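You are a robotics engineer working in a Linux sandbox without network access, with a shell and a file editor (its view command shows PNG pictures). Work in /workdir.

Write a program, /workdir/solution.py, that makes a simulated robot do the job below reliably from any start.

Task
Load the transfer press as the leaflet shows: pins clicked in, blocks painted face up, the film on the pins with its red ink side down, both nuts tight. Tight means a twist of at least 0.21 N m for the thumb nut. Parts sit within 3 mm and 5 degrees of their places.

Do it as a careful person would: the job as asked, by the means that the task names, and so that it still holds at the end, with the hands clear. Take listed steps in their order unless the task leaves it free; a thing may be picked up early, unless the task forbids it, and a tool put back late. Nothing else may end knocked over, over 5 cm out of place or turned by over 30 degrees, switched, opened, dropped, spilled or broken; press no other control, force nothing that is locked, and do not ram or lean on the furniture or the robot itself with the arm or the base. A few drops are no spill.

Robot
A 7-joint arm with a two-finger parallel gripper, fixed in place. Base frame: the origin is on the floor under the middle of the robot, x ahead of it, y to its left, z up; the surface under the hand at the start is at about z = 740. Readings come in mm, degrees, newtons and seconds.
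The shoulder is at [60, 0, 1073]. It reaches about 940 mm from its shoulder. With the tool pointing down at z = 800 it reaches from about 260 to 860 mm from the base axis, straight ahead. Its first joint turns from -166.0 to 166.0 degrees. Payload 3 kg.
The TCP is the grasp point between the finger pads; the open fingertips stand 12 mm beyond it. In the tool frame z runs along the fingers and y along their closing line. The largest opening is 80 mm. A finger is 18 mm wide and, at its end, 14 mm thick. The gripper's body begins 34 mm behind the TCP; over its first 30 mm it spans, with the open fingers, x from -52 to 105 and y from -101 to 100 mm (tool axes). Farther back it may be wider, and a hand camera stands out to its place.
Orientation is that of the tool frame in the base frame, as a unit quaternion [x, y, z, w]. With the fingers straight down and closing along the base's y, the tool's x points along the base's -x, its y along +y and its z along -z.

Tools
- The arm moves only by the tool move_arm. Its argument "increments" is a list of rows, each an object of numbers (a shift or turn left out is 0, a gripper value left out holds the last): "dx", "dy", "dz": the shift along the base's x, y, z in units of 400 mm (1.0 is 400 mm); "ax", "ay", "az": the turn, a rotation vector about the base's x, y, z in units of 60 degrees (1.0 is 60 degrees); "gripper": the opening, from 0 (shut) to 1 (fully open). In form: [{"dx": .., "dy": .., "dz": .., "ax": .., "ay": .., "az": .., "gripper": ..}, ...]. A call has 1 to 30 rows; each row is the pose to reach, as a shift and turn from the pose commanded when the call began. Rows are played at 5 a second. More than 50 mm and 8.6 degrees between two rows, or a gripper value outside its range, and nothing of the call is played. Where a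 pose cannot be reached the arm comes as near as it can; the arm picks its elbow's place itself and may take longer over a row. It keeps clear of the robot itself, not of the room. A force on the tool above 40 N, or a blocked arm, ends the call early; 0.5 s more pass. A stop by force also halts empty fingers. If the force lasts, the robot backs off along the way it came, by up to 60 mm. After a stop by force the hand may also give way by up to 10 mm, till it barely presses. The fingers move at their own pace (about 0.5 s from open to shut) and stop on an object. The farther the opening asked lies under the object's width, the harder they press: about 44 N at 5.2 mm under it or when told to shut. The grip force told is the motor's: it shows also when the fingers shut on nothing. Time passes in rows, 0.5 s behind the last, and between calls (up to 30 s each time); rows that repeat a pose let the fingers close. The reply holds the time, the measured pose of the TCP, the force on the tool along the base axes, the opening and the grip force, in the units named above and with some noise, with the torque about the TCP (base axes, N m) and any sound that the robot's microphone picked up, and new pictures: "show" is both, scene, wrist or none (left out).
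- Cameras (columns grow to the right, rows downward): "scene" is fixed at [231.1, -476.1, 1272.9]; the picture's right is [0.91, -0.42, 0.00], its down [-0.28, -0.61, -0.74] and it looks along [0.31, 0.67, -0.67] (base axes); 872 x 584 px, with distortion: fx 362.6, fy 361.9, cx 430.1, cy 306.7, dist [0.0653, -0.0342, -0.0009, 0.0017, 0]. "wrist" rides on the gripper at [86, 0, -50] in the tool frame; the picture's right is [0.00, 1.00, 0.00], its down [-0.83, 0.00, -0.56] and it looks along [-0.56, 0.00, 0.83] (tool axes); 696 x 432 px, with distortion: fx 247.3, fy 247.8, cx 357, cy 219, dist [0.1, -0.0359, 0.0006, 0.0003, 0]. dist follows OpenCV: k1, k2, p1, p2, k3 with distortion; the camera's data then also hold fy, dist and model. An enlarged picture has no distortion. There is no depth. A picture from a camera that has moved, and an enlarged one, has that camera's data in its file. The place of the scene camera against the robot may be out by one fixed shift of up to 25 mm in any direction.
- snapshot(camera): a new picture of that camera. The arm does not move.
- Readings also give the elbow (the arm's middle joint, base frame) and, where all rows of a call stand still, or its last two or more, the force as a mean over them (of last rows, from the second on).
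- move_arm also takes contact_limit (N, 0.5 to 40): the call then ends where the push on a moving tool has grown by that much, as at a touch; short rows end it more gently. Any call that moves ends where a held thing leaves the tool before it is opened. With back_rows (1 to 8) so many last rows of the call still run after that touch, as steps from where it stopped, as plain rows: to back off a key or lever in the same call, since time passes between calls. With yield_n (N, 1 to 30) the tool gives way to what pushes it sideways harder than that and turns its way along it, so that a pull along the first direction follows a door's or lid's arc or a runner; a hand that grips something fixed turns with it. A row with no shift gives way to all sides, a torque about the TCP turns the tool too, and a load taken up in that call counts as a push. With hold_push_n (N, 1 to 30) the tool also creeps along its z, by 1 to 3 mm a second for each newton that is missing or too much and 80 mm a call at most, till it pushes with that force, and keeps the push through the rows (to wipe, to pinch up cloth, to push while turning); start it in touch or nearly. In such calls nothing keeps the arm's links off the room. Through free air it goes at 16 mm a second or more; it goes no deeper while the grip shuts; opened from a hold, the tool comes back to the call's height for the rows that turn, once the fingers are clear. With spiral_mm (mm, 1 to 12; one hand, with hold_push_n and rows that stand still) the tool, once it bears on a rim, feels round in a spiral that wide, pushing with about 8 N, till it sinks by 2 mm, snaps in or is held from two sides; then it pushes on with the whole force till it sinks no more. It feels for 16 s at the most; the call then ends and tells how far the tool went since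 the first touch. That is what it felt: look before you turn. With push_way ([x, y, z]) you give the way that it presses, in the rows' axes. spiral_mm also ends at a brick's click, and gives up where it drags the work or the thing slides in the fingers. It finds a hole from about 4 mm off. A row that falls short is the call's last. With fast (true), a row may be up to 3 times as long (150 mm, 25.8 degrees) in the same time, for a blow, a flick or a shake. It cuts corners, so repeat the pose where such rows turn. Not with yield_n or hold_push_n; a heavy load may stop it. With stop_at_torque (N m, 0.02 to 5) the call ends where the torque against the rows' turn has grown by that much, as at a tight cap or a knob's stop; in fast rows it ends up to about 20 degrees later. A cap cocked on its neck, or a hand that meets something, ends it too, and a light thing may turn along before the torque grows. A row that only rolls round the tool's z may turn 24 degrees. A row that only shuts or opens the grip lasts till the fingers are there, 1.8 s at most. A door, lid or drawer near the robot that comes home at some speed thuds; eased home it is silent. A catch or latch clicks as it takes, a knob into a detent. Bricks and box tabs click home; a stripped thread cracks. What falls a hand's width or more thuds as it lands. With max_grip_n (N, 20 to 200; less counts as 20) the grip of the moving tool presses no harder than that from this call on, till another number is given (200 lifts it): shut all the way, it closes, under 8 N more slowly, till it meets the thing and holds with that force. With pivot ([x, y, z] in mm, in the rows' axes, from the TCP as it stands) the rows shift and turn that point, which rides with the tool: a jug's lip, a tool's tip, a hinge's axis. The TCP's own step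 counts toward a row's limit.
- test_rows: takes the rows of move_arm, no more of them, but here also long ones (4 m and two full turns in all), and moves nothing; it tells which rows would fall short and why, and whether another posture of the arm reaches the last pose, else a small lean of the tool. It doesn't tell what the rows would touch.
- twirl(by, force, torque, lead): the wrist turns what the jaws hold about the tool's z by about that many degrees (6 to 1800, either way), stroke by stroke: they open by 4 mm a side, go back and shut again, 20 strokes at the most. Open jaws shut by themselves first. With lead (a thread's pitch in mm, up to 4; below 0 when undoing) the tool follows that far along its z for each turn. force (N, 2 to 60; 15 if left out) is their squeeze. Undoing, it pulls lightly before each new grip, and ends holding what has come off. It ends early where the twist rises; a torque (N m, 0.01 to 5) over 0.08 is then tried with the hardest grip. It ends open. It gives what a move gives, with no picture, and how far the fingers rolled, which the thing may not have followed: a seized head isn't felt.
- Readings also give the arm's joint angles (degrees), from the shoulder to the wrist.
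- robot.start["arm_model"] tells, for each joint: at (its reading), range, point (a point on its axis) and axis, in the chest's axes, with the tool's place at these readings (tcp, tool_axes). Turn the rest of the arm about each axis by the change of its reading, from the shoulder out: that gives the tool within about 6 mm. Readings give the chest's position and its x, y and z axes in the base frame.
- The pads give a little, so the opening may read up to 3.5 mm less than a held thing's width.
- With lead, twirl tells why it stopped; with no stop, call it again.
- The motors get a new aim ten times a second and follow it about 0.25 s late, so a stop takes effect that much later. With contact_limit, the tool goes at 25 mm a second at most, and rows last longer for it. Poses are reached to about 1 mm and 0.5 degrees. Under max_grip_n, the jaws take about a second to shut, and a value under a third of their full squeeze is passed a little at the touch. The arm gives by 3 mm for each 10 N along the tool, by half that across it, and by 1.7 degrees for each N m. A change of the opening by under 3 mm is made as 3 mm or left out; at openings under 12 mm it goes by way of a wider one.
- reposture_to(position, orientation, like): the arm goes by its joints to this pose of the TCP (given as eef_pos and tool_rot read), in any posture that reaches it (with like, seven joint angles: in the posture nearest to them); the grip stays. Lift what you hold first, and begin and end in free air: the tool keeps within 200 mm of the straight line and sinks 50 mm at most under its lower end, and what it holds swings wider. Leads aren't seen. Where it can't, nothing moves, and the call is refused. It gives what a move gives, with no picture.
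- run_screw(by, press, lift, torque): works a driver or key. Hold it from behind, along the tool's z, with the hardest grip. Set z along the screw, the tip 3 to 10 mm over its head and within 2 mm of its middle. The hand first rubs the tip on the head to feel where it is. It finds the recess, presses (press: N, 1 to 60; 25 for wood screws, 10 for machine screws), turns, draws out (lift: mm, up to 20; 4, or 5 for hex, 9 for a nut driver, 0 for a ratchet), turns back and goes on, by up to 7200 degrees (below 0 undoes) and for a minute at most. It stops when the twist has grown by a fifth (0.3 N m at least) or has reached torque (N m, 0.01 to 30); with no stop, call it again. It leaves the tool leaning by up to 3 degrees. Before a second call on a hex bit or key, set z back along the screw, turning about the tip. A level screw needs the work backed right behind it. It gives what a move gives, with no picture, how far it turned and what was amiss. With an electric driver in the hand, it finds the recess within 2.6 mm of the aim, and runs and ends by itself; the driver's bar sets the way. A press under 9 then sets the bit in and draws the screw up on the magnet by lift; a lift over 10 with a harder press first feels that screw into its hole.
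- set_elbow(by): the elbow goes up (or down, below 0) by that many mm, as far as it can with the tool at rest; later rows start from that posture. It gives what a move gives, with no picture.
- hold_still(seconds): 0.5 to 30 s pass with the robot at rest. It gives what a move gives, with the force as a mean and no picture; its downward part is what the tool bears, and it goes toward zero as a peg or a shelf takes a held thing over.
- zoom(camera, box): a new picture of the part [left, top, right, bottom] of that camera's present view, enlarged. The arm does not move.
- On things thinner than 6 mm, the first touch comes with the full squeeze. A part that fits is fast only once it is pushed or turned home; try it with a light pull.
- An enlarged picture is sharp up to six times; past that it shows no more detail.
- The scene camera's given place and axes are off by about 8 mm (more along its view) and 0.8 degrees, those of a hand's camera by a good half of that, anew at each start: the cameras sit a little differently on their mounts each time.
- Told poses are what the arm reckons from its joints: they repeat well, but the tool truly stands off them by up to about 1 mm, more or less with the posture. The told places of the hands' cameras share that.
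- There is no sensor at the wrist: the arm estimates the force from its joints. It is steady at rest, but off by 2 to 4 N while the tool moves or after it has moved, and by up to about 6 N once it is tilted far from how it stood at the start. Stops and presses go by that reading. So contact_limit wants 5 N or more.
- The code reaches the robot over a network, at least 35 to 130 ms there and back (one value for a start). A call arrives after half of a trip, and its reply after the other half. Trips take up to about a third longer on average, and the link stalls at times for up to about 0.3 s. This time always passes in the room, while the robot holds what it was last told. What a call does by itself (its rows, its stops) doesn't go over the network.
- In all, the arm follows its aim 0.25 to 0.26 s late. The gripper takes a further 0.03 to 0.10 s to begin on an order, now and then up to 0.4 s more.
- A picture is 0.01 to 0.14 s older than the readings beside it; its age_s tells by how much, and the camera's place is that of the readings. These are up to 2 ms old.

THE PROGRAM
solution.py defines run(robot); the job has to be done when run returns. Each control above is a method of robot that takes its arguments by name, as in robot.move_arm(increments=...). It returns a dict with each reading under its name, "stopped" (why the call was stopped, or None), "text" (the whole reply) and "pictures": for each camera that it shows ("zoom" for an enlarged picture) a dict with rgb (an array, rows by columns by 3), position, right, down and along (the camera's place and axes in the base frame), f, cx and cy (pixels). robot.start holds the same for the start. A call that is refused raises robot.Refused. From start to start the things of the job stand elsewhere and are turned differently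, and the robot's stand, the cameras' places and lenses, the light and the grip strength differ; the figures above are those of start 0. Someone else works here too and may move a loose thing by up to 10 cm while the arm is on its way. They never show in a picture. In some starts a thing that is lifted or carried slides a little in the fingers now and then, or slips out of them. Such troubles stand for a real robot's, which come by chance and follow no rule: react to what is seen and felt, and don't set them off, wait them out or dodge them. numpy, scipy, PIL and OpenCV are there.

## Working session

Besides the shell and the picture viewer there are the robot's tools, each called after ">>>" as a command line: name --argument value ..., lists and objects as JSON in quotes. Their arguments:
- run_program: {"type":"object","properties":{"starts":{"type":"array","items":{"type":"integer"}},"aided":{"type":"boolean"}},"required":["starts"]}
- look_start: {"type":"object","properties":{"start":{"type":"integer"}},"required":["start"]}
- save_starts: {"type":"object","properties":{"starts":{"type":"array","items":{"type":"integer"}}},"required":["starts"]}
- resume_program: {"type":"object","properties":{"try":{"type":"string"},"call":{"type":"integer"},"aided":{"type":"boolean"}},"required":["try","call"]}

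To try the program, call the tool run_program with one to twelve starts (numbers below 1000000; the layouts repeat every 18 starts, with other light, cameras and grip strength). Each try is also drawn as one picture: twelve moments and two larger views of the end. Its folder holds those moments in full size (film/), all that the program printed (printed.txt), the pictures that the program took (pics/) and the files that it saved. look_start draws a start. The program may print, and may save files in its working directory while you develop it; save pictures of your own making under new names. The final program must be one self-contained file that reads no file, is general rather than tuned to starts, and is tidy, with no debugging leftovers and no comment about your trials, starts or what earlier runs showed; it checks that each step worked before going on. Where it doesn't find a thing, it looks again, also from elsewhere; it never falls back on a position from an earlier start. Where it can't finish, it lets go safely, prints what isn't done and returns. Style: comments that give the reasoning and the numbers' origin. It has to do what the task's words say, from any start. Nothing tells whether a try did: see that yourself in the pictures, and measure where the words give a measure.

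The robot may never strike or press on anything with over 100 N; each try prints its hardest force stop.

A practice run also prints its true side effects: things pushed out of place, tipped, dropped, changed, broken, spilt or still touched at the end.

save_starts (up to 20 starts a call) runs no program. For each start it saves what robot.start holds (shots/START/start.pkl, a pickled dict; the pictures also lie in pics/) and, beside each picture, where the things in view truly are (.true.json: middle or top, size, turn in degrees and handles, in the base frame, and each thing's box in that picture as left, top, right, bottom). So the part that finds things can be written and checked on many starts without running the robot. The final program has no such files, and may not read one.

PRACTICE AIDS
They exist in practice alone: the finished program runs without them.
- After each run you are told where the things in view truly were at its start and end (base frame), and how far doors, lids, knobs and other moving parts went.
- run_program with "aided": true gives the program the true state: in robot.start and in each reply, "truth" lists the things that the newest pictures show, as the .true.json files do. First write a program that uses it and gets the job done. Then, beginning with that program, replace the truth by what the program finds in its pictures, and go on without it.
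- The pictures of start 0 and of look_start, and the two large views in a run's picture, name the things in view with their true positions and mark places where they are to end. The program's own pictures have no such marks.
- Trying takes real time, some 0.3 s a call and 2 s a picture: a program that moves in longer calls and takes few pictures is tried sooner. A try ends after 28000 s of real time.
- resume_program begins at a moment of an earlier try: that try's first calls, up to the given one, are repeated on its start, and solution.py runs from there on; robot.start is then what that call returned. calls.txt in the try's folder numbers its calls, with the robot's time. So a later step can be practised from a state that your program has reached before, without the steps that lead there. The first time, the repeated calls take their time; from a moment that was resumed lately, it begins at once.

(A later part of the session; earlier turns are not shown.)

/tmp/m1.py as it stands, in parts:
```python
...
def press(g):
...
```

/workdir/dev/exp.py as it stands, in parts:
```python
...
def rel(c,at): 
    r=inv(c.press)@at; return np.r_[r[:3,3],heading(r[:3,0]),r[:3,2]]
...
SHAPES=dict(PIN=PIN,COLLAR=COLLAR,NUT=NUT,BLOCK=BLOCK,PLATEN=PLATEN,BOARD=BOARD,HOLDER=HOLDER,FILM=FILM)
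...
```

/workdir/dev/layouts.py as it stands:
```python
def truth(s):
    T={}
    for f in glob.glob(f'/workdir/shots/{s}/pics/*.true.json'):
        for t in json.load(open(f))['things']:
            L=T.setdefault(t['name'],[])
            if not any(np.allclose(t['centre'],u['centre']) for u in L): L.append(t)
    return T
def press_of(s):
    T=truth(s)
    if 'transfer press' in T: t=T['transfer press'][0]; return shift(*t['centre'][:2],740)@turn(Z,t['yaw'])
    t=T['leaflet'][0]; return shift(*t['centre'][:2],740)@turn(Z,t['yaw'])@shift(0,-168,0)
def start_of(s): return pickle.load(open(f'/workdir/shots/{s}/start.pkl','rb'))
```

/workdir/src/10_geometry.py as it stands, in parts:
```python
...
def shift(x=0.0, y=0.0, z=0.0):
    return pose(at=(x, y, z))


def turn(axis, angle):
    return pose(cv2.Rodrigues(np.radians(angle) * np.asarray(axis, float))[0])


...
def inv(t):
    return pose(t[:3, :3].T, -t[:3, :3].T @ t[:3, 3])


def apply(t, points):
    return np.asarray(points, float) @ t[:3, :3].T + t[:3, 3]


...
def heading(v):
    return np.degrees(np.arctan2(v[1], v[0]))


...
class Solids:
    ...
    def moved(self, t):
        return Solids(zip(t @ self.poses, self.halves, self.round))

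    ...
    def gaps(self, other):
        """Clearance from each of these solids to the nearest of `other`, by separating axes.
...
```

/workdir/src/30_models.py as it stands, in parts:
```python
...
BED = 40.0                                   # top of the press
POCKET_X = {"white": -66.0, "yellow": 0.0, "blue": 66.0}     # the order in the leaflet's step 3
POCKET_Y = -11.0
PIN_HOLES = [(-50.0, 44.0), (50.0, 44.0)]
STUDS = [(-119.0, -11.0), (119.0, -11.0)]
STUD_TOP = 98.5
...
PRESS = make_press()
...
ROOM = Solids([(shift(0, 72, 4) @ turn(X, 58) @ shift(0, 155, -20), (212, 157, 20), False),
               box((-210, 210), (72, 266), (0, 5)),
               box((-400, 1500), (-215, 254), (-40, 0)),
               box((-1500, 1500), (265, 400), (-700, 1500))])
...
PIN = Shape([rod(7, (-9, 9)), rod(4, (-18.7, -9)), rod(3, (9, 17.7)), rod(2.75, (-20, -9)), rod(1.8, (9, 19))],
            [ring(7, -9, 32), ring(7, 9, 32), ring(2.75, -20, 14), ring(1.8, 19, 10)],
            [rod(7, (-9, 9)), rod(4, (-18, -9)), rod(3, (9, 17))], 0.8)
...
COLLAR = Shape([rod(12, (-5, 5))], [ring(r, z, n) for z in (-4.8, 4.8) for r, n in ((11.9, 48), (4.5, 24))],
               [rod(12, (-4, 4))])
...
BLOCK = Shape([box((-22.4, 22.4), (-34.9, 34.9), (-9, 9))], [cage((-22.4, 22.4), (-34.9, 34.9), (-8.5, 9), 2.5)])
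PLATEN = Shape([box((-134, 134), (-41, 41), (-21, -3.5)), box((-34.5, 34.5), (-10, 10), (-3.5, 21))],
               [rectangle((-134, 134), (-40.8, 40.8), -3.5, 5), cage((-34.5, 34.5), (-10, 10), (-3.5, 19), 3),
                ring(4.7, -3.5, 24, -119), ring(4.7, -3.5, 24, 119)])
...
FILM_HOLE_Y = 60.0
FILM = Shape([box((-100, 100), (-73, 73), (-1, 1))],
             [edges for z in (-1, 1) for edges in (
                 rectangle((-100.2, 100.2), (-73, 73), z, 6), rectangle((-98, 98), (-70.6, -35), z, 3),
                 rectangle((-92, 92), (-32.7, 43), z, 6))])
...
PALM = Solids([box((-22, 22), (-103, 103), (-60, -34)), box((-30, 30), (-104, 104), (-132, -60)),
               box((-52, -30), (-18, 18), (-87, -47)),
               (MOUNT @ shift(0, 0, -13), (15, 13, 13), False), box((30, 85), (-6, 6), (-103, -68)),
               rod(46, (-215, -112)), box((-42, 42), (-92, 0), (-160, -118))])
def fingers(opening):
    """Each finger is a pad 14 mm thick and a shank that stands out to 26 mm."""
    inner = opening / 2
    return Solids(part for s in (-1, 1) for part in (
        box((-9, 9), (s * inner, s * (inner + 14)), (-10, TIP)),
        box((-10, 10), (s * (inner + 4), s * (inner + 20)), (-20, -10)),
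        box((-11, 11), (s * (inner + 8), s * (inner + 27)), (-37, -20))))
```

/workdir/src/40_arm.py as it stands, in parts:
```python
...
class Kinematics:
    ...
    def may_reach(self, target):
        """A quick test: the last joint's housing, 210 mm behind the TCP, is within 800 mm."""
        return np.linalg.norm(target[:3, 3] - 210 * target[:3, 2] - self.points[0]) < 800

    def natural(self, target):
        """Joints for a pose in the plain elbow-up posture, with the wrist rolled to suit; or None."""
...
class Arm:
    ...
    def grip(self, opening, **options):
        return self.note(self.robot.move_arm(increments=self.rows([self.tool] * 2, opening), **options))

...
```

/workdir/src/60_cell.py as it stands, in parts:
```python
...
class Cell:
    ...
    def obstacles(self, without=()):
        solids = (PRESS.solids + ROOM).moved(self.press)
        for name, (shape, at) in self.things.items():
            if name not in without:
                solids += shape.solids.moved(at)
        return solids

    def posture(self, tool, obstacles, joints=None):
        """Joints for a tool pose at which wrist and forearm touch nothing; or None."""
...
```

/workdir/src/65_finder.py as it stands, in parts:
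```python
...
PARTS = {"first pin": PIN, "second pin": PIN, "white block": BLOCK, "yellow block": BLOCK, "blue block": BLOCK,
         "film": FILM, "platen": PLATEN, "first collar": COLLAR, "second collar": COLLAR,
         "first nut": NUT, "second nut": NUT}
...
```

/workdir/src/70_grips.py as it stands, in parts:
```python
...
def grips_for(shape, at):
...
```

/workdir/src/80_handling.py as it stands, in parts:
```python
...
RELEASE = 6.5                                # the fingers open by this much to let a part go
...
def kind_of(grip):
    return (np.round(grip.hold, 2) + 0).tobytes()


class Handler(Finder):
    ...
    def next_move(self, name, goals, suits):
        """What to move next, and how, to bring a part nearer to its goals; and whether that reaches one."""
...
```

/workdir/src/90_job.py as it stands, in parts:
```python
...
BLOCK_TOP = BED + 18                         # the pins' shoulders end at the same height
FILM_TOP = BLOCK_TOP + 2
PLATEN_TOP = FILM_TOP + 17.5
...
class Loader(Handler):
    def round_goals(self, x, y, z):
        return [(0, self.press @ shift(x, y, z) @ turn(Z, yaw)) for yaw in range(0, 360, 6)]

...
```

```bash
cd /workdir && cat src/20_vision.py; ls dev; cat dev/build.sh dev/exp.py dev/aided.py dev/main_exp.py
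```

```text
# ---------------------------------------------------------------------------------------------
# Seeing. Things are found by matching the edges of their models, which no light changes;
# colour only says where to look and which thing it is.
# ---------------------------------------------------------------------------------------------

def sample(image, uv):
    flat = np.asarray(uv, np.float32).reshape(-1, uv.shape[-2] if uv.ndim > 2 else 1, 2)
    out = cv2.remap(image, flat, None, cv2.INTER_LINEAR, borderMode=cv2.BORDER_REPLICATE)
    return out.reshape(uv.shape[:-1] + image.shape[2:])


class View:
    """A picture with its camera. `correction` takes the told camera pose to the true one."""

    def __init__(self, picture, correction=np.eye(4), blockers=Solids()):
        axes = np.c_[picture["right"], picture["down"], picture["along"]]
        self.told = pose(Rotation.from_matrix(axes).as_matrix(), picture["position"])
        self.camera = self.told @ correction
        self.focal = np.array([picture["f"], picture.get("fy", picture["f"])])
        self.centre = np.array([picture["cx"], picture["cy"]]) - 0.5
        self.dist = np.asarray(picture.get("dist", np.zeros(5)), float)
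        self.image = cv2.GaussianBlur(np.asarray(picture["rgb"], np.float32), (0, 0), 0.8)
        self.size = np.array(self.image.shape[1::-1])
        self.blockers = blockers

    @property
    def eye(self):
        return self.camera[:3, 3]

    def pixels(self, local):
        """Pixels of points in the camera's frame; far outside the picture if they are behind it."""
        x, y = np.moveaxis(local[..., :2] / np.maximum(local[..., 2:], 1e-3), -1, 0)
        k1, k2, p1, p2, _ = self.dist
        # The lens polynomial folds back beyond the picture's corners, so it is held there.
        r2 = np.minimum(x * x + y * y, 2.6)
        gain = 1 + k1 * r2 + k2 * r2 * r2
        bent = np.stack([x * gain + 2 * p1 * x * y + p2 * (r2 + 2 * x * x),
                         y * gain + 2 * p2 * x * y + p1 * (r2 + 2 * y * y)], -1)
        return np.clip(bent * self.focal + self.centre, -1e4, 1e4)

    def project(self, points):
        return self.pixels(apply(inv(self.camera), points))

    def inside(self, uv, margin=2):
        return ((uv >= margin) & (uv <= self.size - 1 - margin)).all(-1)

    def sees(self, points):
        return self.inside(self.project(points)) & ~self.blockers.hide(points, self.eye)

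    def colours(self, points):
        points = np.asarray(points, float)
        return sample(self.image, self.project(points[self.sees(points)])[:, None])[:, 0]

    def scale(self, point):
        """Pixels per mm at a point."""
        return self.focal[0] / max(apply(inv(self.camera), point)[2], 1.0)

    def plan(self, frame, half, mm):
        """The picture laid onto the x-y plane of `frame`, +-half wide; where it is valid; its points."""
        xs, ys = (np.arange(-int(h / mm), int(h / mm) + 1) * mm for h in half)
        grid = apply(frame, np.stack([*np.meshgrid(xs, ys), np.zeros((len(ys), len(xs)))], -1))
        uv = self.project(grid)
        coarser = self.scale(frame[:3, 3]) * mm
        image = cv2.GaussianBlur(self.image, (0, 0), min(coarser, 8) / 2.5) if coarser > 1.5 else self.image
        return sample(image, uv), self.inside(uv), grid

    def at_height(self, points, z):
        """Where the lines of sight through the points are at height z."""
        rays = points - self.eye
        return self.eye + rays * (z - self.eye[2]) / rays[..., 2:]

    def bare(self, grid, floor, known):
        """Where a plan shows nothing but that floor and what may lie on it, as far as is known."""
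        coarse = self.at_height(grid[::3, ::3], floor + 1)
        points = coarse.reshape(-1, 3)
        bare = known.hide(points - 2 * Z, points) & ~(known + self.blockers).hide(points, self.eye)
        bare = cv2.resize(bare.reshape(coarse.shape[:2]).astype(np.float32), grid.shape[1::-1])
        return cv2.erode(bare, np.ones((3, 3), np.uint8)) > 0.99


# A step in colour of a twentieth of the brightness per pixel counts as half an edge.
HALF_EDGE = 0.05
DIRECTIONS = 12


def edge_maps(image, valid):
    """For each direction, how clearly an edge with that normal passes by each pixel (0 to 1)."""
    dx, dy = (cv2.Sobel(image, cv2.CV_32F, *order, scale=1 / 8) for order in ((1, 0), (0, 1)))
    xx, xy, yy = (dx * dx).mean(2), (dx * dy).mean(2), (dy * dy).mean(2)
    level = cv2.GaussianBlur(image.mean(2), (0, 0), 2) + 25
    valid = cv2.erode(valid.astype(np.uint8), np.ones((3, 3), np.uint8))
    maps = []
    for a in np.arange(DIRECTIONS) * np.pi / DIRECTIONS:
        across = np.cos(a) ** 2 * xx + np.sin(2 * a) * xy + np.sin(a) ** 2 * yy
        along = np.maximum(xx + yy - across, 0)
        step = np.maximum(np.sqrt(np.maximum(across, 0)) - 1.5 * np.sqrt(along), 0) / level
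        maps.append(cv2.GaussianBlur((valid * step / (step + HALF_EDGE)).astype(np.float32), (0, 0), 0.7))
    return maps


def match(view, shape, guesses, span, mm, known):
    """Slide each guess level by +-span steps of mm. For each guess and step, returns the sum of the
    edges under its outline, and how many of the outline's samples are in sight."""
    outlines = []
    for guess in guesses:
        rows = shape.outline(guess, view.eye)
        rows = rows[::1 + len(rows) // 110]
        outlines.append(apply(guess, [rows[:, :3], rows[:, :3] + 0.2 * rows[:, 3:]]))
    middle = np.r_[guesses[0][:2, 3], np.median(np.concatenate([o[0, :, 2] for o in outlines]))]
    outlines = [(view.at_height(o, middle[2]) - middle)[..., :2] / mm for o in outlines]
    margin = int(min(max(np.abs(o).max(initial=0) for o in outlines), 400)) + 2
    image, valid, grid = view.plan(shift(*middle), ((span + margin) * mm + 1e-6,) * 2, mm)
    if known:
        valid &= view.bare(grid, lowest(shape.solids.moved(guesses[0])), known)
    maps, size = edge_maps(image, valid), 2 * span + 1
    edges, sighted = np.zeros((2, len(guesses), size, size), np.float32)
    for i, (points, ahead) in enumerate(outlines):
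        normals = np.arctan2(*(ahead - points).T[::-1]) + np.pi / 2
        bins = np.round(normals / np.pi * DIRECTIONS).astype(int) % DIRECTIONS
        for j, ((u, v), k) in enumerate(zip(np.round(points).astype(int).clip(-margin, margin) + margin, bins)):
            edges[i] += maps[k][v:v + size, u:u + size]
            if j % 7 == 0:
                sighted[i] += valid[v:v + size, u:u + size]
        sighted[i] *= len(points) / max(1, np.ceil(len(points) / 7))
    return edges, sighted


def search(views, shape, guesses, reach, mm, keep=3, apart=0, known=None):
    """The (merit, pose) pairs that match edges best when the guesses slide level by +-reach.

    They are different guesses, or with `apart` places at least that far from one another."""
    span, gap = int(reach / mm), int(apart / mm)
    edges, sighted = sum(np.array(match(view, shape, guesses, span, mm, known)) for view in views)
    # A glimpse of a few samples proves little, hence the extra count below the line.
    merits = edges / (sighted + 25)
    found = []
    for _ in range(keep):
        i, v, u = np.unravel_index(merits.argmax(), merits.shape)
        found.append((merits[i, v, u], shift((u - span) * mm, (v - span) * mm) @ guesses[i]))
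        merits[np.s_[:, max(0, v - gap):v + gap, max(0, u - gap):u + gap] if apart else i] = 0
    return found


def seek_edges(view, points, tangents, reach):
    """Look across each model edge, +-reach pixels, for the picture's edge.

    Returns the pixel found, the edge's normal there, and how clear the edge is (0 to 1)."""
    uv = view.project(points)
    along = unit(view.project(points + 0.2 * tangents) - uv)
    normal = along[:, ::-1] * (1, -1)
    offsets = np.arange(-np.ceil(reach) - 2, np.ceil(reach) + 2.1, 0.5)
    strips = [sample(view.image, (uv + side * along)[:, None] + offsets[:, None] * normal[:, None])
              for side in (-2, 0, 2)]
    profile = sum(strips) / 3
    level = cv2.blur(profile.mean(2), (9, 1))[:, 2:-2] + 25
    step = np.sqrt(((profile[:, 4:] - profile[:, :-4]) ** 2).mean(2)) / 2
    sideways = np.sqrt(((strips[2] - strips[0])[:, 2:-2] ** 2).mean(2)) / 4
    offsets = offsets[2:-2]
    clear = np.maximum(step - sideways, 0) / level
    clear = clear / (clear + HALF_EDGE / 2)
    peak = (step[:, 1:-1] >= step[:, :-2]) & (step[:, 1:-1] > step[:, 2:])
    merit = clear[:, 1:-1] * peak * np.exp(-(offsets[1:-1] / reach) ** 2)
    rows, k = np.arange(len(uv)), merit.argmax(1) + 1
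    before, top, after = step[rows, k - 1], step[rows, k], step[rows, k + 1]
    offset = offsets[k] + 0.25 * np.clip((after - before) / np.maximum(2 * top - before - after, 1e-6), -1, 1)
    return uv + offset[:, None] * normal, normal, clear[rows, k] * (merit.max(1) > 0)


def visible_edges(view, shape, at, blockers):
    rows = shape.outline(at, view.eye, blockers + view.blockers)
    return rows[view.inside(view.project(apply(at, rows[:, :3])), 4)]


def adjust(views, shape, model, freedom, reach, blockers=Solids(), rounds=7):
    """Find the parameters that lay a shape's edges onto those in the pictures.

    model(x) gives the thing's pose and each view's camera pose. `freedom` is how far each
    parameter may be expected to stray from zero; `reach` is the first search width in mm.
    Returns the parameters and their standard errors."""
    freedom = np.asarray(freedom, float)
    free = np.flatnonzero(freedom)
    x, error = np.zeros(len(freedom)), freedom.copy()
    for k in range(rounds):
        at, cameras = model(x)
        matches = []
        for i, (view, camera) in enumerate(zip(views, cameras)):
            view.camera = camera
            rows = visible_edges(view, shape, at, blockers)
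            if len(rows):
                width = np.clip(reach * view.scale(at[:3, 3]) * 0.6 ** k, 1.5, 40)
                found = seek_edges(view, apply(at, rows[:, :3]), rows[:, 3:] @ at[:3, :3].T, width)
                matches.append((i, rows[:, :3], *found, np.full(len(rows), width)))
        if not matches:
            break

        def misses(values):
            at, cameras = model(values)
            return np.concatenate([((views[i].pixels(apply(inv(cameras[i]) @ at, points)) - uv) * normal).sum(1)
                                   for i, points, uv, normal, _, _ in matches])

        clear, width = (np.concatenate([m[j] for m in matches]) for j in (4, 5))
        miss = misses(x)
        slopes = np.stack([(misses(x + 0.01 * np.eye(len(x))[j]) - miss) / 0.01 for j in free], 1)
        move = np.zeros(len(free))
        for tighten in (0.7, 0.5, 0.35):
            # Neighbouring samples share their errors, so each is trusted to two pixels only.
            weight = clear ** 2 / (1 + ((miss + slopes @ move) / (tighten * width)) ** 2) ** 2 / 4
            normal_matrix = slopes.T @ (slopes * weight[:, None]) + np.diag(freedom[free] ** -2)
            move = -np.linalg.solve(normal_matrix, slopes.T @ (weight * miss) + x[free] / freedom[free] ** 2)
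        x[free] += move
        error[free] = np.sqrt(np.diag(np.linalg.inv(normal_matrix)))
    for view, camera in zip(views, model(x)[1]):
        view.camera = camera
    return x, error


def support(views, shape, at, blockers=Solids()):
    """The share of a thing's visible edges that the pictures bear out, within 1.5 pixels or 0.4 mm."""
    marks = []
    for view in views:
        rows = visible_edges(view, shape, at, blockers)
        if len(rows):
            points = apply(at, rows[:, :3])
            slack = max(1.5, 0.4 * view.scale(at[:3, 3]))
            uv, _, clear = seek_edges(view, points, rows[:, 3:] @ at[:3, :3].T, 1.3 * slack)
            miss = np.linalg.norm(uv - view.project(points), axis=1)
            marks.append(np.clip(2 * clear - 0.3, 0, 1) * np.exp(-(miss / slack) ** 4))
    marks = np.concatenate(marks) if marks else np.zeros(0)
    # A handful of samples proves nothing, hence the extra count below the line.
    return marks.sum() / (len(marks) + 5)


def fit(views, shape, guess, freedom, reach=2.0, blockers=Solids(), axes=None):
    """Refine a pose; returns it with its support. `freedom` is given in `axes` (default: level)."""
    frame = pose(np.eye(3) if axes is None else axes[:3, :3], guess[:3, 3])
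    cameras = [view.camera for view in views]

    def model(x):
        return frame @ twist(x) @ inv(frame) @ guess, cameras

    at = model(adjust(views, shape, model, freedom, reach, blockers)[0])[0]
    return at, support(views, shape, at, blockers)


def best_fit(views, shape, guesses, *settings):
    return max((fit(views, shape, guess, *settings) for guess in guesses), key=lambda f: f[1])
aided.py
base0.py
build.sh
cache.py
d.py
data.py
dbg.py
exp.py
geofit.py
layouts.py
load.py
log.sh
main_collect.py
main_exp.py
main_parts.py
main_r.py
mont.py
p.py
par.sh
presses.pkl
things0.pkl
things1.pkl
things10.pkl
things11.pkl
things12.pkl
things13.pkl
things14.pkl
things15.pkl
things16.pkl
things17.pkl
things2.pkl
things3.pkl
things4.pkl
things5.pkl
things6.pkl
things7.pkl
things8.pkl
things9.pkl
top.py
#!/bin/bash
# build.sh [main.py]: development build with debug output
cd /workdir; cat src/*.py dev/dbg.py $@ > solution.py; python3 -m py_compile solution.py && rm -rf __pycache__
def show(c,tag,r):
    dbg(' ',tag,'t%.0f'%r['clock'],'tcp',apply(inv(c.press),c.arm.tool[:3,3]),'F',r['force'],'w',r['width'],'g',r['grasp_force'],'stop',(r['stopped'] or '')[:60],'|',[l for l in r['text'].split('\n') if l.split(':')[0] not in STD and l!=r['stopped']])
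STD=['clock', 'eef_pos', 'tool_rot', 'force', 'mean force', 'ft_torque', 'width', 'grasp_force', 'joint angles', 'elbow', "joints allow a turn about the tool's z of", 'chest position', 'chest axes','truth']
def rel(c,at): 
    r=inv(c.press)@at; return np.r_[r[:3,3],heading(r[:3,0]),r[:3,2]]
IMS=[]
def keep(view,items):
    cv2.imwrite('h%02d.jpg'%len(IMS),draw(view,items)[...,::-1]); dbg('   pic',len(IMS)); IMS.append(1)
def draw(view,items,up=1,gamma=.7):
    im=(255*(np.clip(view.image,0,255)/255)**gamma).astype('u1'); im=cv2.resize(im,None,fx=up,fy=up,interpolation=cv2.INTER_CUBIC)
    for it in items:
        shape,at=it[:2]; col=it[2] if len(it)>2 else (255,0,255)
        rows=visible_edges(view,shape,at,it[3] if len(it)>3 else Solids())
        for u,v in view.project(apply(at,rows[:,:3])):
            cv2.circle(im,(int(((u+.5)*up-.5)*16),int(((v+.5)*up-.5)*16)),14,col,-1,cv2.LINE_AA,4)
    return im
SHAPES=dict(PIN=PIN,COLLAR=COLLAR,NUT=NUT,BLOCK=BLOCK,PLATEN=PLATEN,BOARD=BOARD,HOLDER=HOLDER,FILM=FILM)
def sname(S): return [k for k,v in SHAPES.items() if v is S][0]
class Counted:
    def __init__(s,r): s.r=r; s.n=0; s.start=r.start; s.Refused=r.Refused
    def __getattr__(s,k):
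        def f(**a):
            s.n+=1; return getattr(s.r,k)(**a)
        return f
def checkpoint(c,tag):
    _pk.dump(dict(start={k:v for k,v in c.robot.start.items()},press=c.press,corr=c.arm.correction,things={k:(sname(S),at) for k,(S,at) in c.things.items() if k!='unseen'},placed=c.placed,hues=c.hues),open(f'state_{tag}.pkl','wb')); dbg('CHECKPOINT',tag,'call',c.robot.n)
def restore(cls,robot,f):
    d=_pk.load(open(f,'rb')); now=robot.start; robot=Counted(robot); robot.start=d['start']; c=cls(robot); c.press=d['press']; c.arm.correction=d['corr']
    c.things={k:(SHAPES[S],at) for k,(S,at) in d['things'].items()}
    c.placed=d['placed'] or set(); c.hues=d.get('hues',{})
    c.arm.note(robot.hold_still(seconds=.5)); return c
TN={'register pin':PIN,'pressure collar':COLLAR,'thumb nut':NUT,'press platen':PLATEN,'fittings board':BOARD,'film holder':HOLDER,'mounted film':FILM,'white painting block':BLOCK,'yellow painting block':BLOCK,'blue painting block':BLOCK}
def check(c,names=None):
    T=c.robot.start.get('truth',[]); o=[]
    for n in names or c.things:
        S,at=c.things[n]; ts=[t for t in T if TN.get(t['name']) is S and (S is not BLOCK or t['name'].split()[0]==n.split()[0])]
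        if not ts: o.append(n+':?'); continue
        t=min(ts,key=lambda t:np.linalg.norm(at[:3,3]-t['centre'])); e=np.linalg.norm(at[:3,3]-t['centre'])
        o.append('%s:%.1f'%(n.replace('first ','1').replace('second ','2').replace(' block',''),e)+('/%d'%((heading(-at[:3,2])-t['yaw']+180)%360-180) if S is PIN else ''))
    dbg('CHECK',' '.join(o),'missing',str([n for n in PARTS if n not in c.things]))
def run(robot):
    t=_time.time(); c=Loader(Counted(robot)); c.find_press(); c.survey(); check(c); checkpoint(c,'survey'); dbg('real',_time.time()-t)
    for n in ('first pin','second pin','first nut','second collar','white block','platen'): c.examine(n)
    check(c); dbg('real',_time.time()-t)
```

```bash
cd /workdir && cat dev/main_r.py dev/load.py dev/data.py dev/p.py dev/cache.py dev/par.sh dev/log.sh dev/dbg.py; cat dev/top.py
```

```text
def height(c,stud):
    arm=c.arm
    v=arm.zoom(np.vstack([patch(c.press@shift(*stud,z),22) for z in (72,116)]))
    guess=c.press@shift(*stud,apply(inv(c.press),arm.tool[:3,3])[2]-6.2)
    n,s=max((fit([v],NUT,shift(z=d)@guess,(.3,.3,2,0,0,0),1.5) for d in (-2,0,2)),key=lambda f:f[1])
    k,s2=fit([v],COLLAR,c.press@shift(*stud,PLATEN_TOP+5),(.3,.3,2,0,0,0),1.5,NUT.solids.moved(n))
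    dbg('   nut',rel(c,n)[:3],s,'collar',rel(c,k)[:3],s2); keep(v,[(NUT,n),(COLLAR,k,(0,255,0),NUT.solids.moved(n))])
    return rel(c,n)[2]
def stand(c,stud,z,j7):
    arm=c.arm; obs=c.obstacles()
    tools=[c.press@shift(*stud,z+6.2)@turn(Z,a)@DOWN for a in range(0,360,10)]
    J=[arm.kinematics.natural(t) for t in tools]
    return min(zip(tools,J),key=lambda f:abs(f[1][6]-j7) if f[1] is not None else 1e3)[0]
def stroke(c,tool,by):
    arm=c.arm; t=_time.time()
    arm.grip(0,max_grip_n=20)
    n=int(np.ceil(by/23)); rows=[dict(az=-by*(i+1)/n/60) for i in range(n)]
    r=arm.note(c.robot.move_arm(increments=rows+rows[-1:])); show(c,'stroke %.0f j7 %.0f'%(by,arm.joints[6]),r); dbg('     T',r['ft_torque'])
    arm.grip(40)
    rows=[dict(az=by*(i+1)/n/60) for i in range(n)]
    r=arm.note(c.robot.move_arm(increments=rows)); arm.settle(tool); dbg('    real',_time.time()-t,'j7',arm.joints[6])
def run(robot):
    c=restore(Aided,robot,'/workdir/runs/023_start1/state_nuts.pkl'); arm=c.arm
    for i in (1,0):
        stud=STUDS[i]; z=102.3
        tool=stand(c,stud,z,-185); c.travel(shift(z=30)@tool,42); arm.go([tool],mm=8); arm.settle(tool); z=height(c,stud)
        while z>96.6:
            by=min(276,(z-96.4)/1.25*360)
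            stroke(c,stand(c,stud,z-by/360*1.25,-185),by); z=height(c,stud)
        arm.go([shift(z=30)@arm.tool],mm=8)
    checkpoint(c,'down')
    for i in (0,1,0):
        stud=STUDS[i]
        tool=stand(c,stud,96,-185); c.travel(shift(z=30)@tool,42); arm.go([tool],mm=8); arm.settle(tool); z=height(c,stud)
        for k in range(10,14):
          arm.grip(0,max_grip_n=200)
          T=[]
          for j in range(20):
            r=arm.note(c.robot.move_arm(increments=[dict(az=-12/60)])); T.append(r['ft_torque'][2])
            if 'heard' in r['text'] or r['stopped']: show(c,'!!',r)
            if T[-1]>.55 or T[-1]<-.55: break
          dbg('T',np.array(T)); arm.grip(40)
          n=j+1; r=arm.note(c.robot.move_arm(increments=[dict(az=12*(q+1)/60) for q in range(n)])); dbg('  open T',r['ft_torque']); arm.settle(tool); z=height(c,stud)
          if j<19 or k>=11: break
        arm.go([shift(z=30)@arm.tool],mm=8)
    c.look(c.press@shift(0,-15,60),(150,85),260,c.facing)
import glob,sys,json,pickle
import numpy as np, cv2
from PIL import Image
np.set_printoptions(precision=2,suppress=True,linewidth=200)
sys.path.insert(0,'/workdir/dev')
from mont import mont
for _f in sorted(glob.glob('/workdir/src/*.py')): exec(compile(open(_f).read(),_f,'exec'))
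def loadpic(f):
    d=json.load(open(f[:-4]+'.json')); d['rgb']=np.array(Image.open(f).convert('RGB')); return d
def draw(view,items,up=1,gamma=.7):
    im=(255*(np.clip(view.image,0,255)/255)**gamma).astype('u1'); im=cv2.resize(im,None,fx=up,fy=up,interpolation=cv2.INTER_CUBIC)
    for it in items:
        shape,at=it[:2]; col=it[2] if len(it)>2 else (255,0,255)
        rows=visible_edges(view,shape,at,it[3] if len(it)>3 else Solids())
        for u,v in view.project(apply(at,rows[:,:3])):
            cv2.circle(im,(int(((u+.5)*up-.5)*16),int(((v+.5)*up-.5)*16)),14,col,-1,cv2.LINE_AA,4)
    return im
exec(open('/workdir/dev/layouts.py').read())
RUNS={int(d.split('start')[1])%18:d for d in glob.glob('/workdir/runs/012_*')+glob.glob('/workdir/runs/008_*')}
KINDS={'register pin':'pin','pressure collar':'collar','thumb nut':'nut','press platen':'platen','fittings board':'board','film holder':'holder','mounted film':'film','white painting block':'white','yellow painting block':'yellow','blue painting block':'blue'}
def layout(s):
    d=RUNS[s]; L=pickle.load(open(d+'/log.pkl','rb')); T=truth(s); L['press']=L['press2']; L['corr']=L['corr2']; P=L['press']; L['press']=shift(*P[:2,3],740)@turn(Z,heading(P[:3,0]))
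    for tr in L.get('truths',[]):
        for t in tr:
            M=T.setdefault(t['name'],[])
            if not any(np.allclose(t['centre'],u['centre'],atol=2) for u in M): M.append(t)
    L['T']={KINDS[k]:v for k,v in T.items() if k in KINDS}
    L['files']=sorted(glob.glob(d+'/pics/*zoom.png'))[5:]
    return L
exec(open('dev/load.py').read()); exec(open('dev/data.py').read()); exec(open('dev/exp.py').read())
import time
def dbg(*a): pass
class R: pass
def cell(s):
    r=R(); r.start=start_of(s); L=layout(s); c=Loader(r); c.press=L['press']; T=L['T']
    for k,S in (('board',BOARD),('holder',HOLDER),('platen',PLATEN),('white',BLOCK),('yellow',BLOCK),('blue',BLOCK),('nut',NUT),('collar',COLLAR)):
        for i,t in enumerate(T.get(k,[])): c.things[k+(str(i) if S in (NUT,COLLAR) else '')]=(S,shift(*t['centre'])@turn(Z,t['yaw'])@turn(Y,-t['tilt'] if S in (NUT,COLLAR) and t['tilt']<170 else 0))
    t=T['film'][0]; c.things['film']=(FILM,shift(*t['centre'])@turn(Z,t['yaw'])@turn(X,-t['tilt']))
    for i,t in enumerate(T['pin']): c.things[f'pin{i}']=(PIN,shift(*t['centre'])@turn(Z,t['yaw'])@turn(Y,-90))
    return c
def desc(c,t):
    r=inv(c.press)@t; return '%d/%d'%(heading(-r[:3,0]),np.degrees(np.arcsin(r[2,0])))
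if __name__=='__main__':
  for s in map(int,sys.argv[1:]):
    c=cell(s)
    for i in (0,1):
        n=f'pin{i}'; t0=time.time(); G=c.round_goals(*PIN_HOLES[i],49); at=c.things[n][1]
        p=c.plan(n,at,G); t1=time.time(); Rs=c.rests_for(n,G); t2=time.time(); p2=c.plan(n,at,Rs)
        print(s,n,p and p.cost,len(Rs),p2 and (round(p2.cost),round(p2.grip.cost),desc(c,p2.grip.tool),apply(inv(c.press),p2.goal[:3,3]).round(),desc(c,p2.goal@inv(p2.grip.hold))),'t %.1f %.1f %.1f'%(t1-t0,t2-t1,time.time()-t2))
        c.things[n]=(PIN,G[0][1])
exec(open('dev/load.py').read()); exec(open('dev/data.py').read())
cv2.setNumThreads(1)
def tiles(P): return [apply(P,(x,y,0)) for x in (-300,-100,100,300) for y in (-120,20,160)]
for s in map(int,sys.argv[1:]):
    L=layout(s); P=L['press']; T=L['T']; V=[View(loadpic(f),L['corr']) for f in L['files'][:10]]; th={}; known=(PRESS.solids+ROOM).moved(P)
    for k,n,S in (('board','board',BOARD),('holder','holder',HOLDER),('platen','platen',PLATEN),('white','white block',BLOCK),('yellow','yellow block',BLOCK),('blue','blue block',BLOCK)):
        at=shift(*T[k][0]['centre'])@turn(Z,T[k][0]['yaw']) if k in T else find_large(V,S,tiles(P),100,known,3)[0].at
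        th[n]=(S,at); known+=S.solids.moved(at)
    t=T['film'][0]; th['film']=(FILM,shift(*t['centre'])@turn(Z,t['yaw'])@turn(X,-t['tilt'])); known+=FILM.solids.moved(th['film'][1])
    for k,S in (('pin',PIN),('collar',COLLAR),('nut',NUT)):
        for o,t in zip(('first ','second '),T[k]):
            p=np.array(t['centre'],float); r=identify(best_views(V,patch(shift(*p),15),known,2),p,4,{S},known)
            if r.at is None or np.linalg.norm(r.at[:3,3]-p)>4: print(s,k,'fallback',r.support); at=shift(*p)@turn(Z,t['yaw'])@turn(Y,-90 if S is PIN else 0)
            else: at=r.at; at[:2,3]=p[:2]
            th[o+k]=(S,at)
    N=dict(PIN=PIN,COLLAR=COLLAR,NUT=NUT,BLOCK=BLOCK,PLATEN=PLATEN,BOARD=BOARD,HOLDER=HOLDER,FILM=FILM)
    pickle.dump((P,{k:([n for n,v in N.items() if v is S][0],at) for k,(S,at) in th.items()}),open(f'dev/things{s}.pkl','wb'))
#!/bin/bash
export OMP_NUM_THREADS=1 OPENBLAS_NUM_THREADS=1; cd /workdir; f=$1; shift; A=(); B=(); i=0
for s in "$@"; do if ((i%2)); then B+=($s); else A+=($s); fi; i=$((i+1)); done
python3 $f ${A[@]} > /tmp/a.txt 2>&1 & python3 $f ${B[@]} > /tmp/b.txt 2>&1; wait; cat /tmp/a.txt /tmp/b.txt
#!/bin/bash
# log.sh run-prefix [from-pattern]
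for d in /workdir/runs/$1*; do echo "== $d"; grep -v '^   pic' $d/dbg.txt | sed -n "/${2:-.}/,\$p" | sed 's/stopped in row/row/; s/: the force on the tool changed by as much//; s/ | \[\]//; s/  */ /g' | cut -c1-${3:-220}; done

import pickle as _pk, time as _time
np.set_printoptions(precision=2,suppress=True,linewidth=200)
def dbg(*a):
    with open('dbg.txt','a') as f: print(file=f,*[np.round(x,2) if isinstance(x,(float,np.floating,list)) and not (isinstance(x,list) and x and isinstance(x[0],str)) else x for x in a])
__name__='x'; exec(open('/tmp/p.py').read())
def foot(im,T,solids,col):
    for t,h,r in solids.moved(T):
        pts=apply(t,[(i*h[0],j*h[1],k*h[2]) for i in(-1,1) for j in(-1,1) for k in(-1,1)]) if not r else apply(t,[(h[0]*np.cos(a),h[0]*np.sin(a),k*h[2]) for a in np.arange(0,6.28,.3) for k in(-1,1)])
        cv2.polylines(im,[cv2.convexHull(np.int32(pts[:,:2]*(1,-1)*1.5*16+150*16))],True,col,1,cv2.LINE_AA,4)
def top(c,n,extra=None):
    im=np.full((300,300,3),255,'u1'); p=apply(inv(c.press),c.things[n][1][:3,3]); T=shift(*-p)@inv(c.press)
    foot(im,T,(PRESS.solids+ROOM).moved(c.press),(0,150,0))
    for k,(S,at) in c.things.items(): foot(im,T,S.solids.moved(at),(255,0,0) if k==n else (0,0,0))
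    if extra is not None: foot(im,T,extra,(0,0,255))
    return im
if sys.argv[1:]:
  ims=[]
  for a in sys.argv[1:]:
    s,n=a.split(':'); c=cell(int(s)); at=c.things[n][1]
    p=c.plan(n,at,[(0, lay(PIN, spot @ turn(Z, yaw) @ turn(Y, 90), BENCH_Z)) for spot in c.free_spots(n) for yaw in range(0, 360, 30)])
    im=top(c,n,p and fingers(p.grip.opening).moved(p.grip.tool)); cv2.putText(im,a+(' %d'%p.cost if p else ' none'),(5,20),0,.6,(0,0,0)); ims.append(im)
  while len(ims)%4: ims.append(ims[0]*0)
  Image.fromarray(np.vstack([np.hstack(ims[i:i+4]) for i in range(0,len(ims),4)])).save('/tmp/top.png')
```

```bash
cd /workdir && cat > dev/p.py <<'EOF'
exec(open('dev/load.py').read()); exec(open('dev/data.py').read()); exec(open('dev/exp.py').read())
import time
cv2.setNumThreads(1)
def dbg(*a): pass
class R: pass
def cell(s):
    r=R(); r.start=start_of(s); c=Loader(r); c.press,th=pickle.load(open(f'dev/things{s}.pkl','rb'))
    c.things={k:(SHAPES[S],at) for k,(S,at) in th.items()}
    return c
def desc(c,t):
    r=inv(c.press)@t; return '%d/%d'%(heading(-r[:3,0]),np.degrees(np.arcsin(r[2,0])))
def short(n): return n.replace('first ','1').replace('second ','2').replace(' block','')
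def goals_of(c,n):
    i=n.startswith('second'); S=PARTS[n]
    if S is PIN: return c.round_goals(*PIN_HOLES[i],49),exact
    if S is BLOCK:
        seat=c.press@shift(POCKET_X[n.split()[0]],POCKET_Y,BED+9); return [(0,seat),(0,seat@turn(Z,180))],exact
    if S is FILM:
        hinge = c.press @ shift(0, PIN_HOLES[0][1], BLOCK_TOP + 8)
        return [(angle, hinge @ turn(X, -angle) @ shift(y=-FILM_HOLE_Y)) for angle in (18, 24, 30, 36)],exact
    if S is PLATEN:
        seat = c.press @ shift(0, POCKET_Y, FILM_TOP + 21); return [(0,seat),(0,seat@turn(Z,180))],exact
    if S is COLLAR:
        G=c.round_goals(*STUDS[i],PLATEN_TOP+5); return G+[(0,g@turn(X,180)) for _,g in G],exact
    return c.round_goals(*STUDS[i],STUD_TOP+8),coaxial
if __name__=='__main__':
  for s in map(int,sys.argv[1:]):
    c=cell(s); out=[]; t0=time.time()
    for n in PARTS:
        G,suits=goals_of(c,n); o=''
        for k in range(5):
            try: m,p,final=c.next_move(n,G,suits)
            except Stuck: o+='STUCK'; c.things[n]=(PARTS[n],G[0][1]); break
            c.things[m]=(PARTS[m],p.goal if m!='film' else c.press@shift(0,-16,59))
            if final: o+='%d'%p.cost; break
            o+=(short(m) if m!=n else '')+('perch' if p.goal[2,3]>770 else 'park')+('R' if p.grip.rough else '')+'%d>'%p.cost
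        c.placed.add(n); out.append(short(n)+':'+o)
    print(s,' '.join(out),'t%.0f'%(time.time()-t0),flush=True)
EOF
timeout 560 dev/par.sh dev/p.py $(seq 0 17)
```

```text
0 1pin:parkR30>perch35>26 2pin:perch32>26 white:7 yellow:2 blue:6 film:20 platen:1 1collar:1 2collar:5 1nut:6 2nut:STUCK t21
2 1pin:perch40>36 2pin:perch32>27 white:7 yellow:1 blue:32 film:19 platen:STUCK 1collar:park22>9 2collar:0 1nut:0 2nut:0 t44
4 1pin:perch32>27 2pin:perch39>27 white:7 yellow:0 blue:39 film:19 platen:22 1collar:0 2collar:5 1nut:0 2nut:0 t12
6 1pin:parkR30>perch45>27 2pin:26 white:7 yellow:0 blue:24 film:19 platen:5 1collar:0 2collar:0 1nut:0 2nut:STUCK t14
8 1pin:parkR14>parkR10>parkR10>parkR10>parkR10> 2pin:perch38>27 white:2 yellow:0 blue:16 film:24 platen:STUCK 1collar:0 2collar:5 1nut:4 2nut:1 t24
10 1pin:27 2pin:perch35>27 white:16 yellow:1 blue:6 film:25 platen:1 1collar:2 2collar:0 1nut:park14>0 2nut:park5>0 t21
12 1pin:STUCK 2pin:perch32>27 white:8 yellow:1 blue:park4>7 film:19 platen:1 1collar:10 2collar:3 1nut:6 2nut:parkR29>park17>5 t39
14 1pin:perch32>27 2pin:perch31>27 white:7 yellow:0 blue:7 film:19 platen:STUCK 1collar:11 2collar:6 1nut:0 2nut:park0>park0>park0>park0>park0> t19
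16 1pin:perch54>37 2pin:parkR25>perch33>27 white:16 yellow:1 blue:7 film:19 platen:1 1collar:0 2collar:1 1nut:0 2nut:park22>park7>0 t26
1 1pin:26 2pin:perch35>27 white:7 yellow:0 blue:7 film:19 platen:25 1collar:0 2collar:0 1nut:park7>0 2nut:0 t12
3 1pin:parkR40>perch32>26 2pin:parkR34>perch32>26 white:20 yellow:1 blue:park0>7 film:19 platen:5 1collar:9 2collar:0 1nut:3 2nut:park15>0 t35
5 1pin:park3>park2>park2>park2>park2> 2pin:perch33>26 white:2 yellow:1 blue:28 film:20 platen:1 1collar:0 2collar:0 1nut:park11>0 2nut:0 t20
7 1pin:perch42>31 2pin:STUCK white:6 yellow:1 blue:26 film:26 platen:1 1collar:STUCK 2collar:0 1nut:park25>0 2nut:0 t10
9 1pin:2collarpark5>parkR14>perch50>27 2pin:perch32>27 white:34 yellow:0 blue:24 film:19 platen:1 1collar:park29>9 2collar:0 1nut:0 2nut:0 t59
11 1pin:perch39>27 2pin:perch50>27 white:7 yellow:2 blue:27 film:19 platen:1 1collar:STUCK 2collar:6 1nut:1 2nut:0 t21
13 1pin:2collarpark0>parkR10>perch41>34 2pin:perch33>27 white:6 yellow:1 blue:33 film:19 platen:STUCK 1collar:3 2collar:0 1nut:0 2nut:0 t21
15 1pin:perch31>27 2pin:perch35>27 white:6 yellow:STUCK blue:16 film:20 platen:1 1collar:5 2collar:0 1nut:0 2nut:0 t21
17 1pin:STUCK 2pin:parkR50>perch33>27 white:7 yellow:1 blue:15 film:20 platen:1 1collar:10 2collar:5 1nut:4 2nut:park23>park15>6 t42
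```

```bash
cd /workdir && cat > dev/why.py <<'EOF'
__name__='x'; exec(open('dev/p.py').read())
import collections as C
def why(c,tool,opening,obst):
    K=c.arm.kinematics
    if tool[2,2]>-.1: return 'up'
    if not K.may_reach(tool): return 'far'
    hand=fingers(opening)+PALM; wanted=np.r_[[1,1,2]*2,[4]*len(PALM.round)]
    for rise in (0,3,15,30):
        g=hand.moved(shift(z=rise)@tool).gaps(obst)-wanted
        if g.min()<0: return 'hit%d'%g.argmin()
    J=K.natural(tool)
    if J is None: return 'ik'
    if c.posture(tool,obst) is None: return 'links'
    if c.posture(shift(z=45)@tool,obst,J) is None: return 'ik45'
    return 'ok'
def upto(s,name):
    c=cell(s)
    for n in PARTS:
        if n==name: break
        G,_=goals_of(c,n); c.things[n]=(PARTS[n],G[0][1] if n!='film' else c.press@shift(0,-16,59)); c.placed.add(n)
    return c
def full(n): return [k for k in PARTS if short(k)==n][0]
def foot(im,T,solids,col):
    for t,h,r in solids.moved(T):
        pts=apply(t,[(i*h[0],j*h[1],k*h[2]) for i in(-1,1) for j in(-1,1) for k in(-1,1)]) if not r else apply(t,[(h[0]*np.cos(a),h[0]*np.sin(a),k*h[2]) for a in np.arange(0,6.28,.3) for k in(-1,1)])
        cv2.polylines(im,[cv2.convexHull(np.int32(pts[:,:2]*(1,-1)*1.2*16+175*16))],True,col,1,cv2.LINE_AA,4)
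def top(c,n,extra=None):
    im=np.full((350,350,3),255,'u1'); p=apply(inv(c.press),c.things[n][1][:3,3]); T=shift(*-p)@inv(c.press)
    foot(im,T,(PRESS.solids+ROOM).moved(c.press),(0,150,0))
    for k,(S,at) in c.things.items(): foot(im,T,S.solids.moved(at),(255,0,0) if k==n else (0,0,0))
    if extra is not None: foot(im,T,extra,(0,0,255))
    return im
if sys.argv[1:]:
  ims=[]
  for a in sys.argv[1:]:
    s,n=a.split(':'); n=full(n); c=upto(int(s),n); S,at=c.things[n]; O=c.obstacles(without=[n]); G,suits=goals_of(c,n)
    grips=grips_for(S,at); W=[why(c,g.tool,g.opening,O+S.solids.moved(at)) for g in grips]
    print(a,rel(c,at).round(1),'base',at[:2,3].round(),'press',c.press[:2,3].round(),round(c.facing),dict(C.Counter(W)))
    ok=[g for g,w in zip(grips,W) if w=='ok' and suits(g)]; kinds={kind_of(g):g for g in ok}
    print('   ok suits',len(ok),len(kinds),dict(C.Counter(why(c,goal@inv(g.hold),g.width+RELEASE,O) for g in list(kinds.values())[:6] for _,goal in G)))
    im=top(c,n); cv2.putText(im,a,(5,20),0,.6,(0,0,0)); ims.append(im)
  while len(ims)%4: ims.append(ims[0]*0)
  Image.fromarray(np.vstack([np.hstack(ims[i:i+4]) for i in range(0,len(ims),4)])).save('/tmp/top.png')
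EOF
python3 dev/why.py 0:2nut 6:2nut 14:2nut 2:platen 8:platen 13:platen 14:platen 7:1collar 11:1collar 15:yellow 12:1pin 17:1pin 8:1pin 5:1pin 7:2pin
```

```text
0:2nut [ -37.4 -106.4    8.    46.     0.     0.     1. ] base [467. 207.] press [568. 257.] 46 {'hit6': 432, 'hit7': 268, 'hit9': 122, 'hit8': 24, 'hit10': 8, 'ik': 10}
   ok suits 0 0 {}
6:2nut [  11.7 -171.3   11.9  177.    -0.6    0.     0.8] base [561. 163.] press [674. 292.] 45 {'hit6': 768, 'hit7': 72}
   ok suits 0 0 {}
14:2nut [-281.5  -70.9   23.9    3.2    0.     0.     1. ] base [ 39. 664.] press [321. 734.] 90 {'ok': 864}
   ok suits 72 1 {'far': 60}
2:platen [285.9  59.   21.   87.    0.    0.    1. ] base [919.  62.] press [675. 222.] 45 {'far': 24, 'ik': 4}
   ok suits 0 0 {}
8:platen [306.1 103.8  21.   78.    0.    0.    1. ] base [626. 637.] press [320. 533.] 90 {'far': 20, 'hit6': 8}
   ok suits 0 0 {}
13:platen [320.9  -3.8  21.   81.8   0.    0.    1. ] base [643. 631.] press [322. 634.] 90 {'far': 20, 'ik': 8}
   ok suits 0 0 {}
14:platen [295.5 -51.1  21.   77.2   0.    0.    1. ] base [616. 682.] press [321. 734.] 90 {'far': 24, 'ik': 4}
   ok suits 0 0 {}
7:1collar [-252.1  113.5    5.    48.     0.     0.     1. ] base [471. 727.] press [569. 468.] 45 {'far': 702, 'hit6': 91, 'hit7': 52, 'hit9': 16, 'hit5': 3}
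   ok suits 0 0 {}
11:1collar [-84.3 -89.8   5.   40.6   0.    0.    1. ] base [445. 183.] press [568. 187.] 45 {'hit6': 390, 'hit8': 110, 'hit7': 258, 'hit9': 90, 'hit10': 16}
   ok suits 0 0 {}
15:yellow [190.4   9.3   9.    4.1   0.    0.    1. ] base [712. 203.] press [569. 329.] 46 {'hit6': 113, 'hit7': 30, 'hit9': 8, 'hit5': 7, 'hit8': 2}
   ok suits 0 0 {}
12:1pin [-268.7  185.     7.  -123.9   -0.6   -0.8    0. ] base [511. 508.] press [568. 187.] 45 {'hit7': 826, 'hit6': 284, 'hit12': 296, 'hit9': 122, 'hit11': 162, 'far': 48, 'hit8': 6, 'hit10': 20, 'hit3': 2}
   ok suits 0 0 {}
17:1pin [-282.6  103.2    7.  -157.9    0.9    0.4    0. ] base [407. 495.] press [533. 222.] 45 {'hit7': 1054, 'hit9': 114, 'hit10': 88, 'hit6': 222, 'hit8': 4, 'hit11': 134, 'hit12': 132, 'ok': 16, 'links': 2}
   ok suits 0 0 {}
8:1pin [-129.8  -84.5    7.   135.9   -0.7    0.7    0. ] base [190. 449.] press [320. 533.] 90 {'hit2': 53, 'hit5': 37, 'hit1': 64, 'hit7': 369, 'hit4': 54, 'hit6': 138, 'ok': 149, 'hit3': 333, 'hit9': 179, 'hit0': 303, 'hit11': 32, 'hit8': 13, 'hit12': 30, 'hit10': 8, 'ik': 4}
   ok suits 0 0 {}
5:1pin [-366.7 -161.5    7.   -62.8    0.5   -0.9    0. ] base [231. 369.] press [604. 222.] 45 {'ok': 1177, 'ik': 158, 'hit3': 178, 'hit0': 184, 'hit8': 6, 'hit9': 54, 'hit6': 6, 'hit5': 3}
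   ok suits 54 27 {'up': 300, 'hit7': 18, 'hit6': 2, 'hit11': 3, 'hit10': 12, 'hit9': 7, 'hit12': 1, 'far': 17}
7:2pin [-337.6  112.7    7.   165.     1.    -0.3    0. ] base [410. 787.] press [569. 468.] 45 {'far': 1624, 'hit7': 48, 'hit10': 12, 'hit11': 18, 'hit12': 58, 'hit9': 6}
   ok suits 0 0 {}
```

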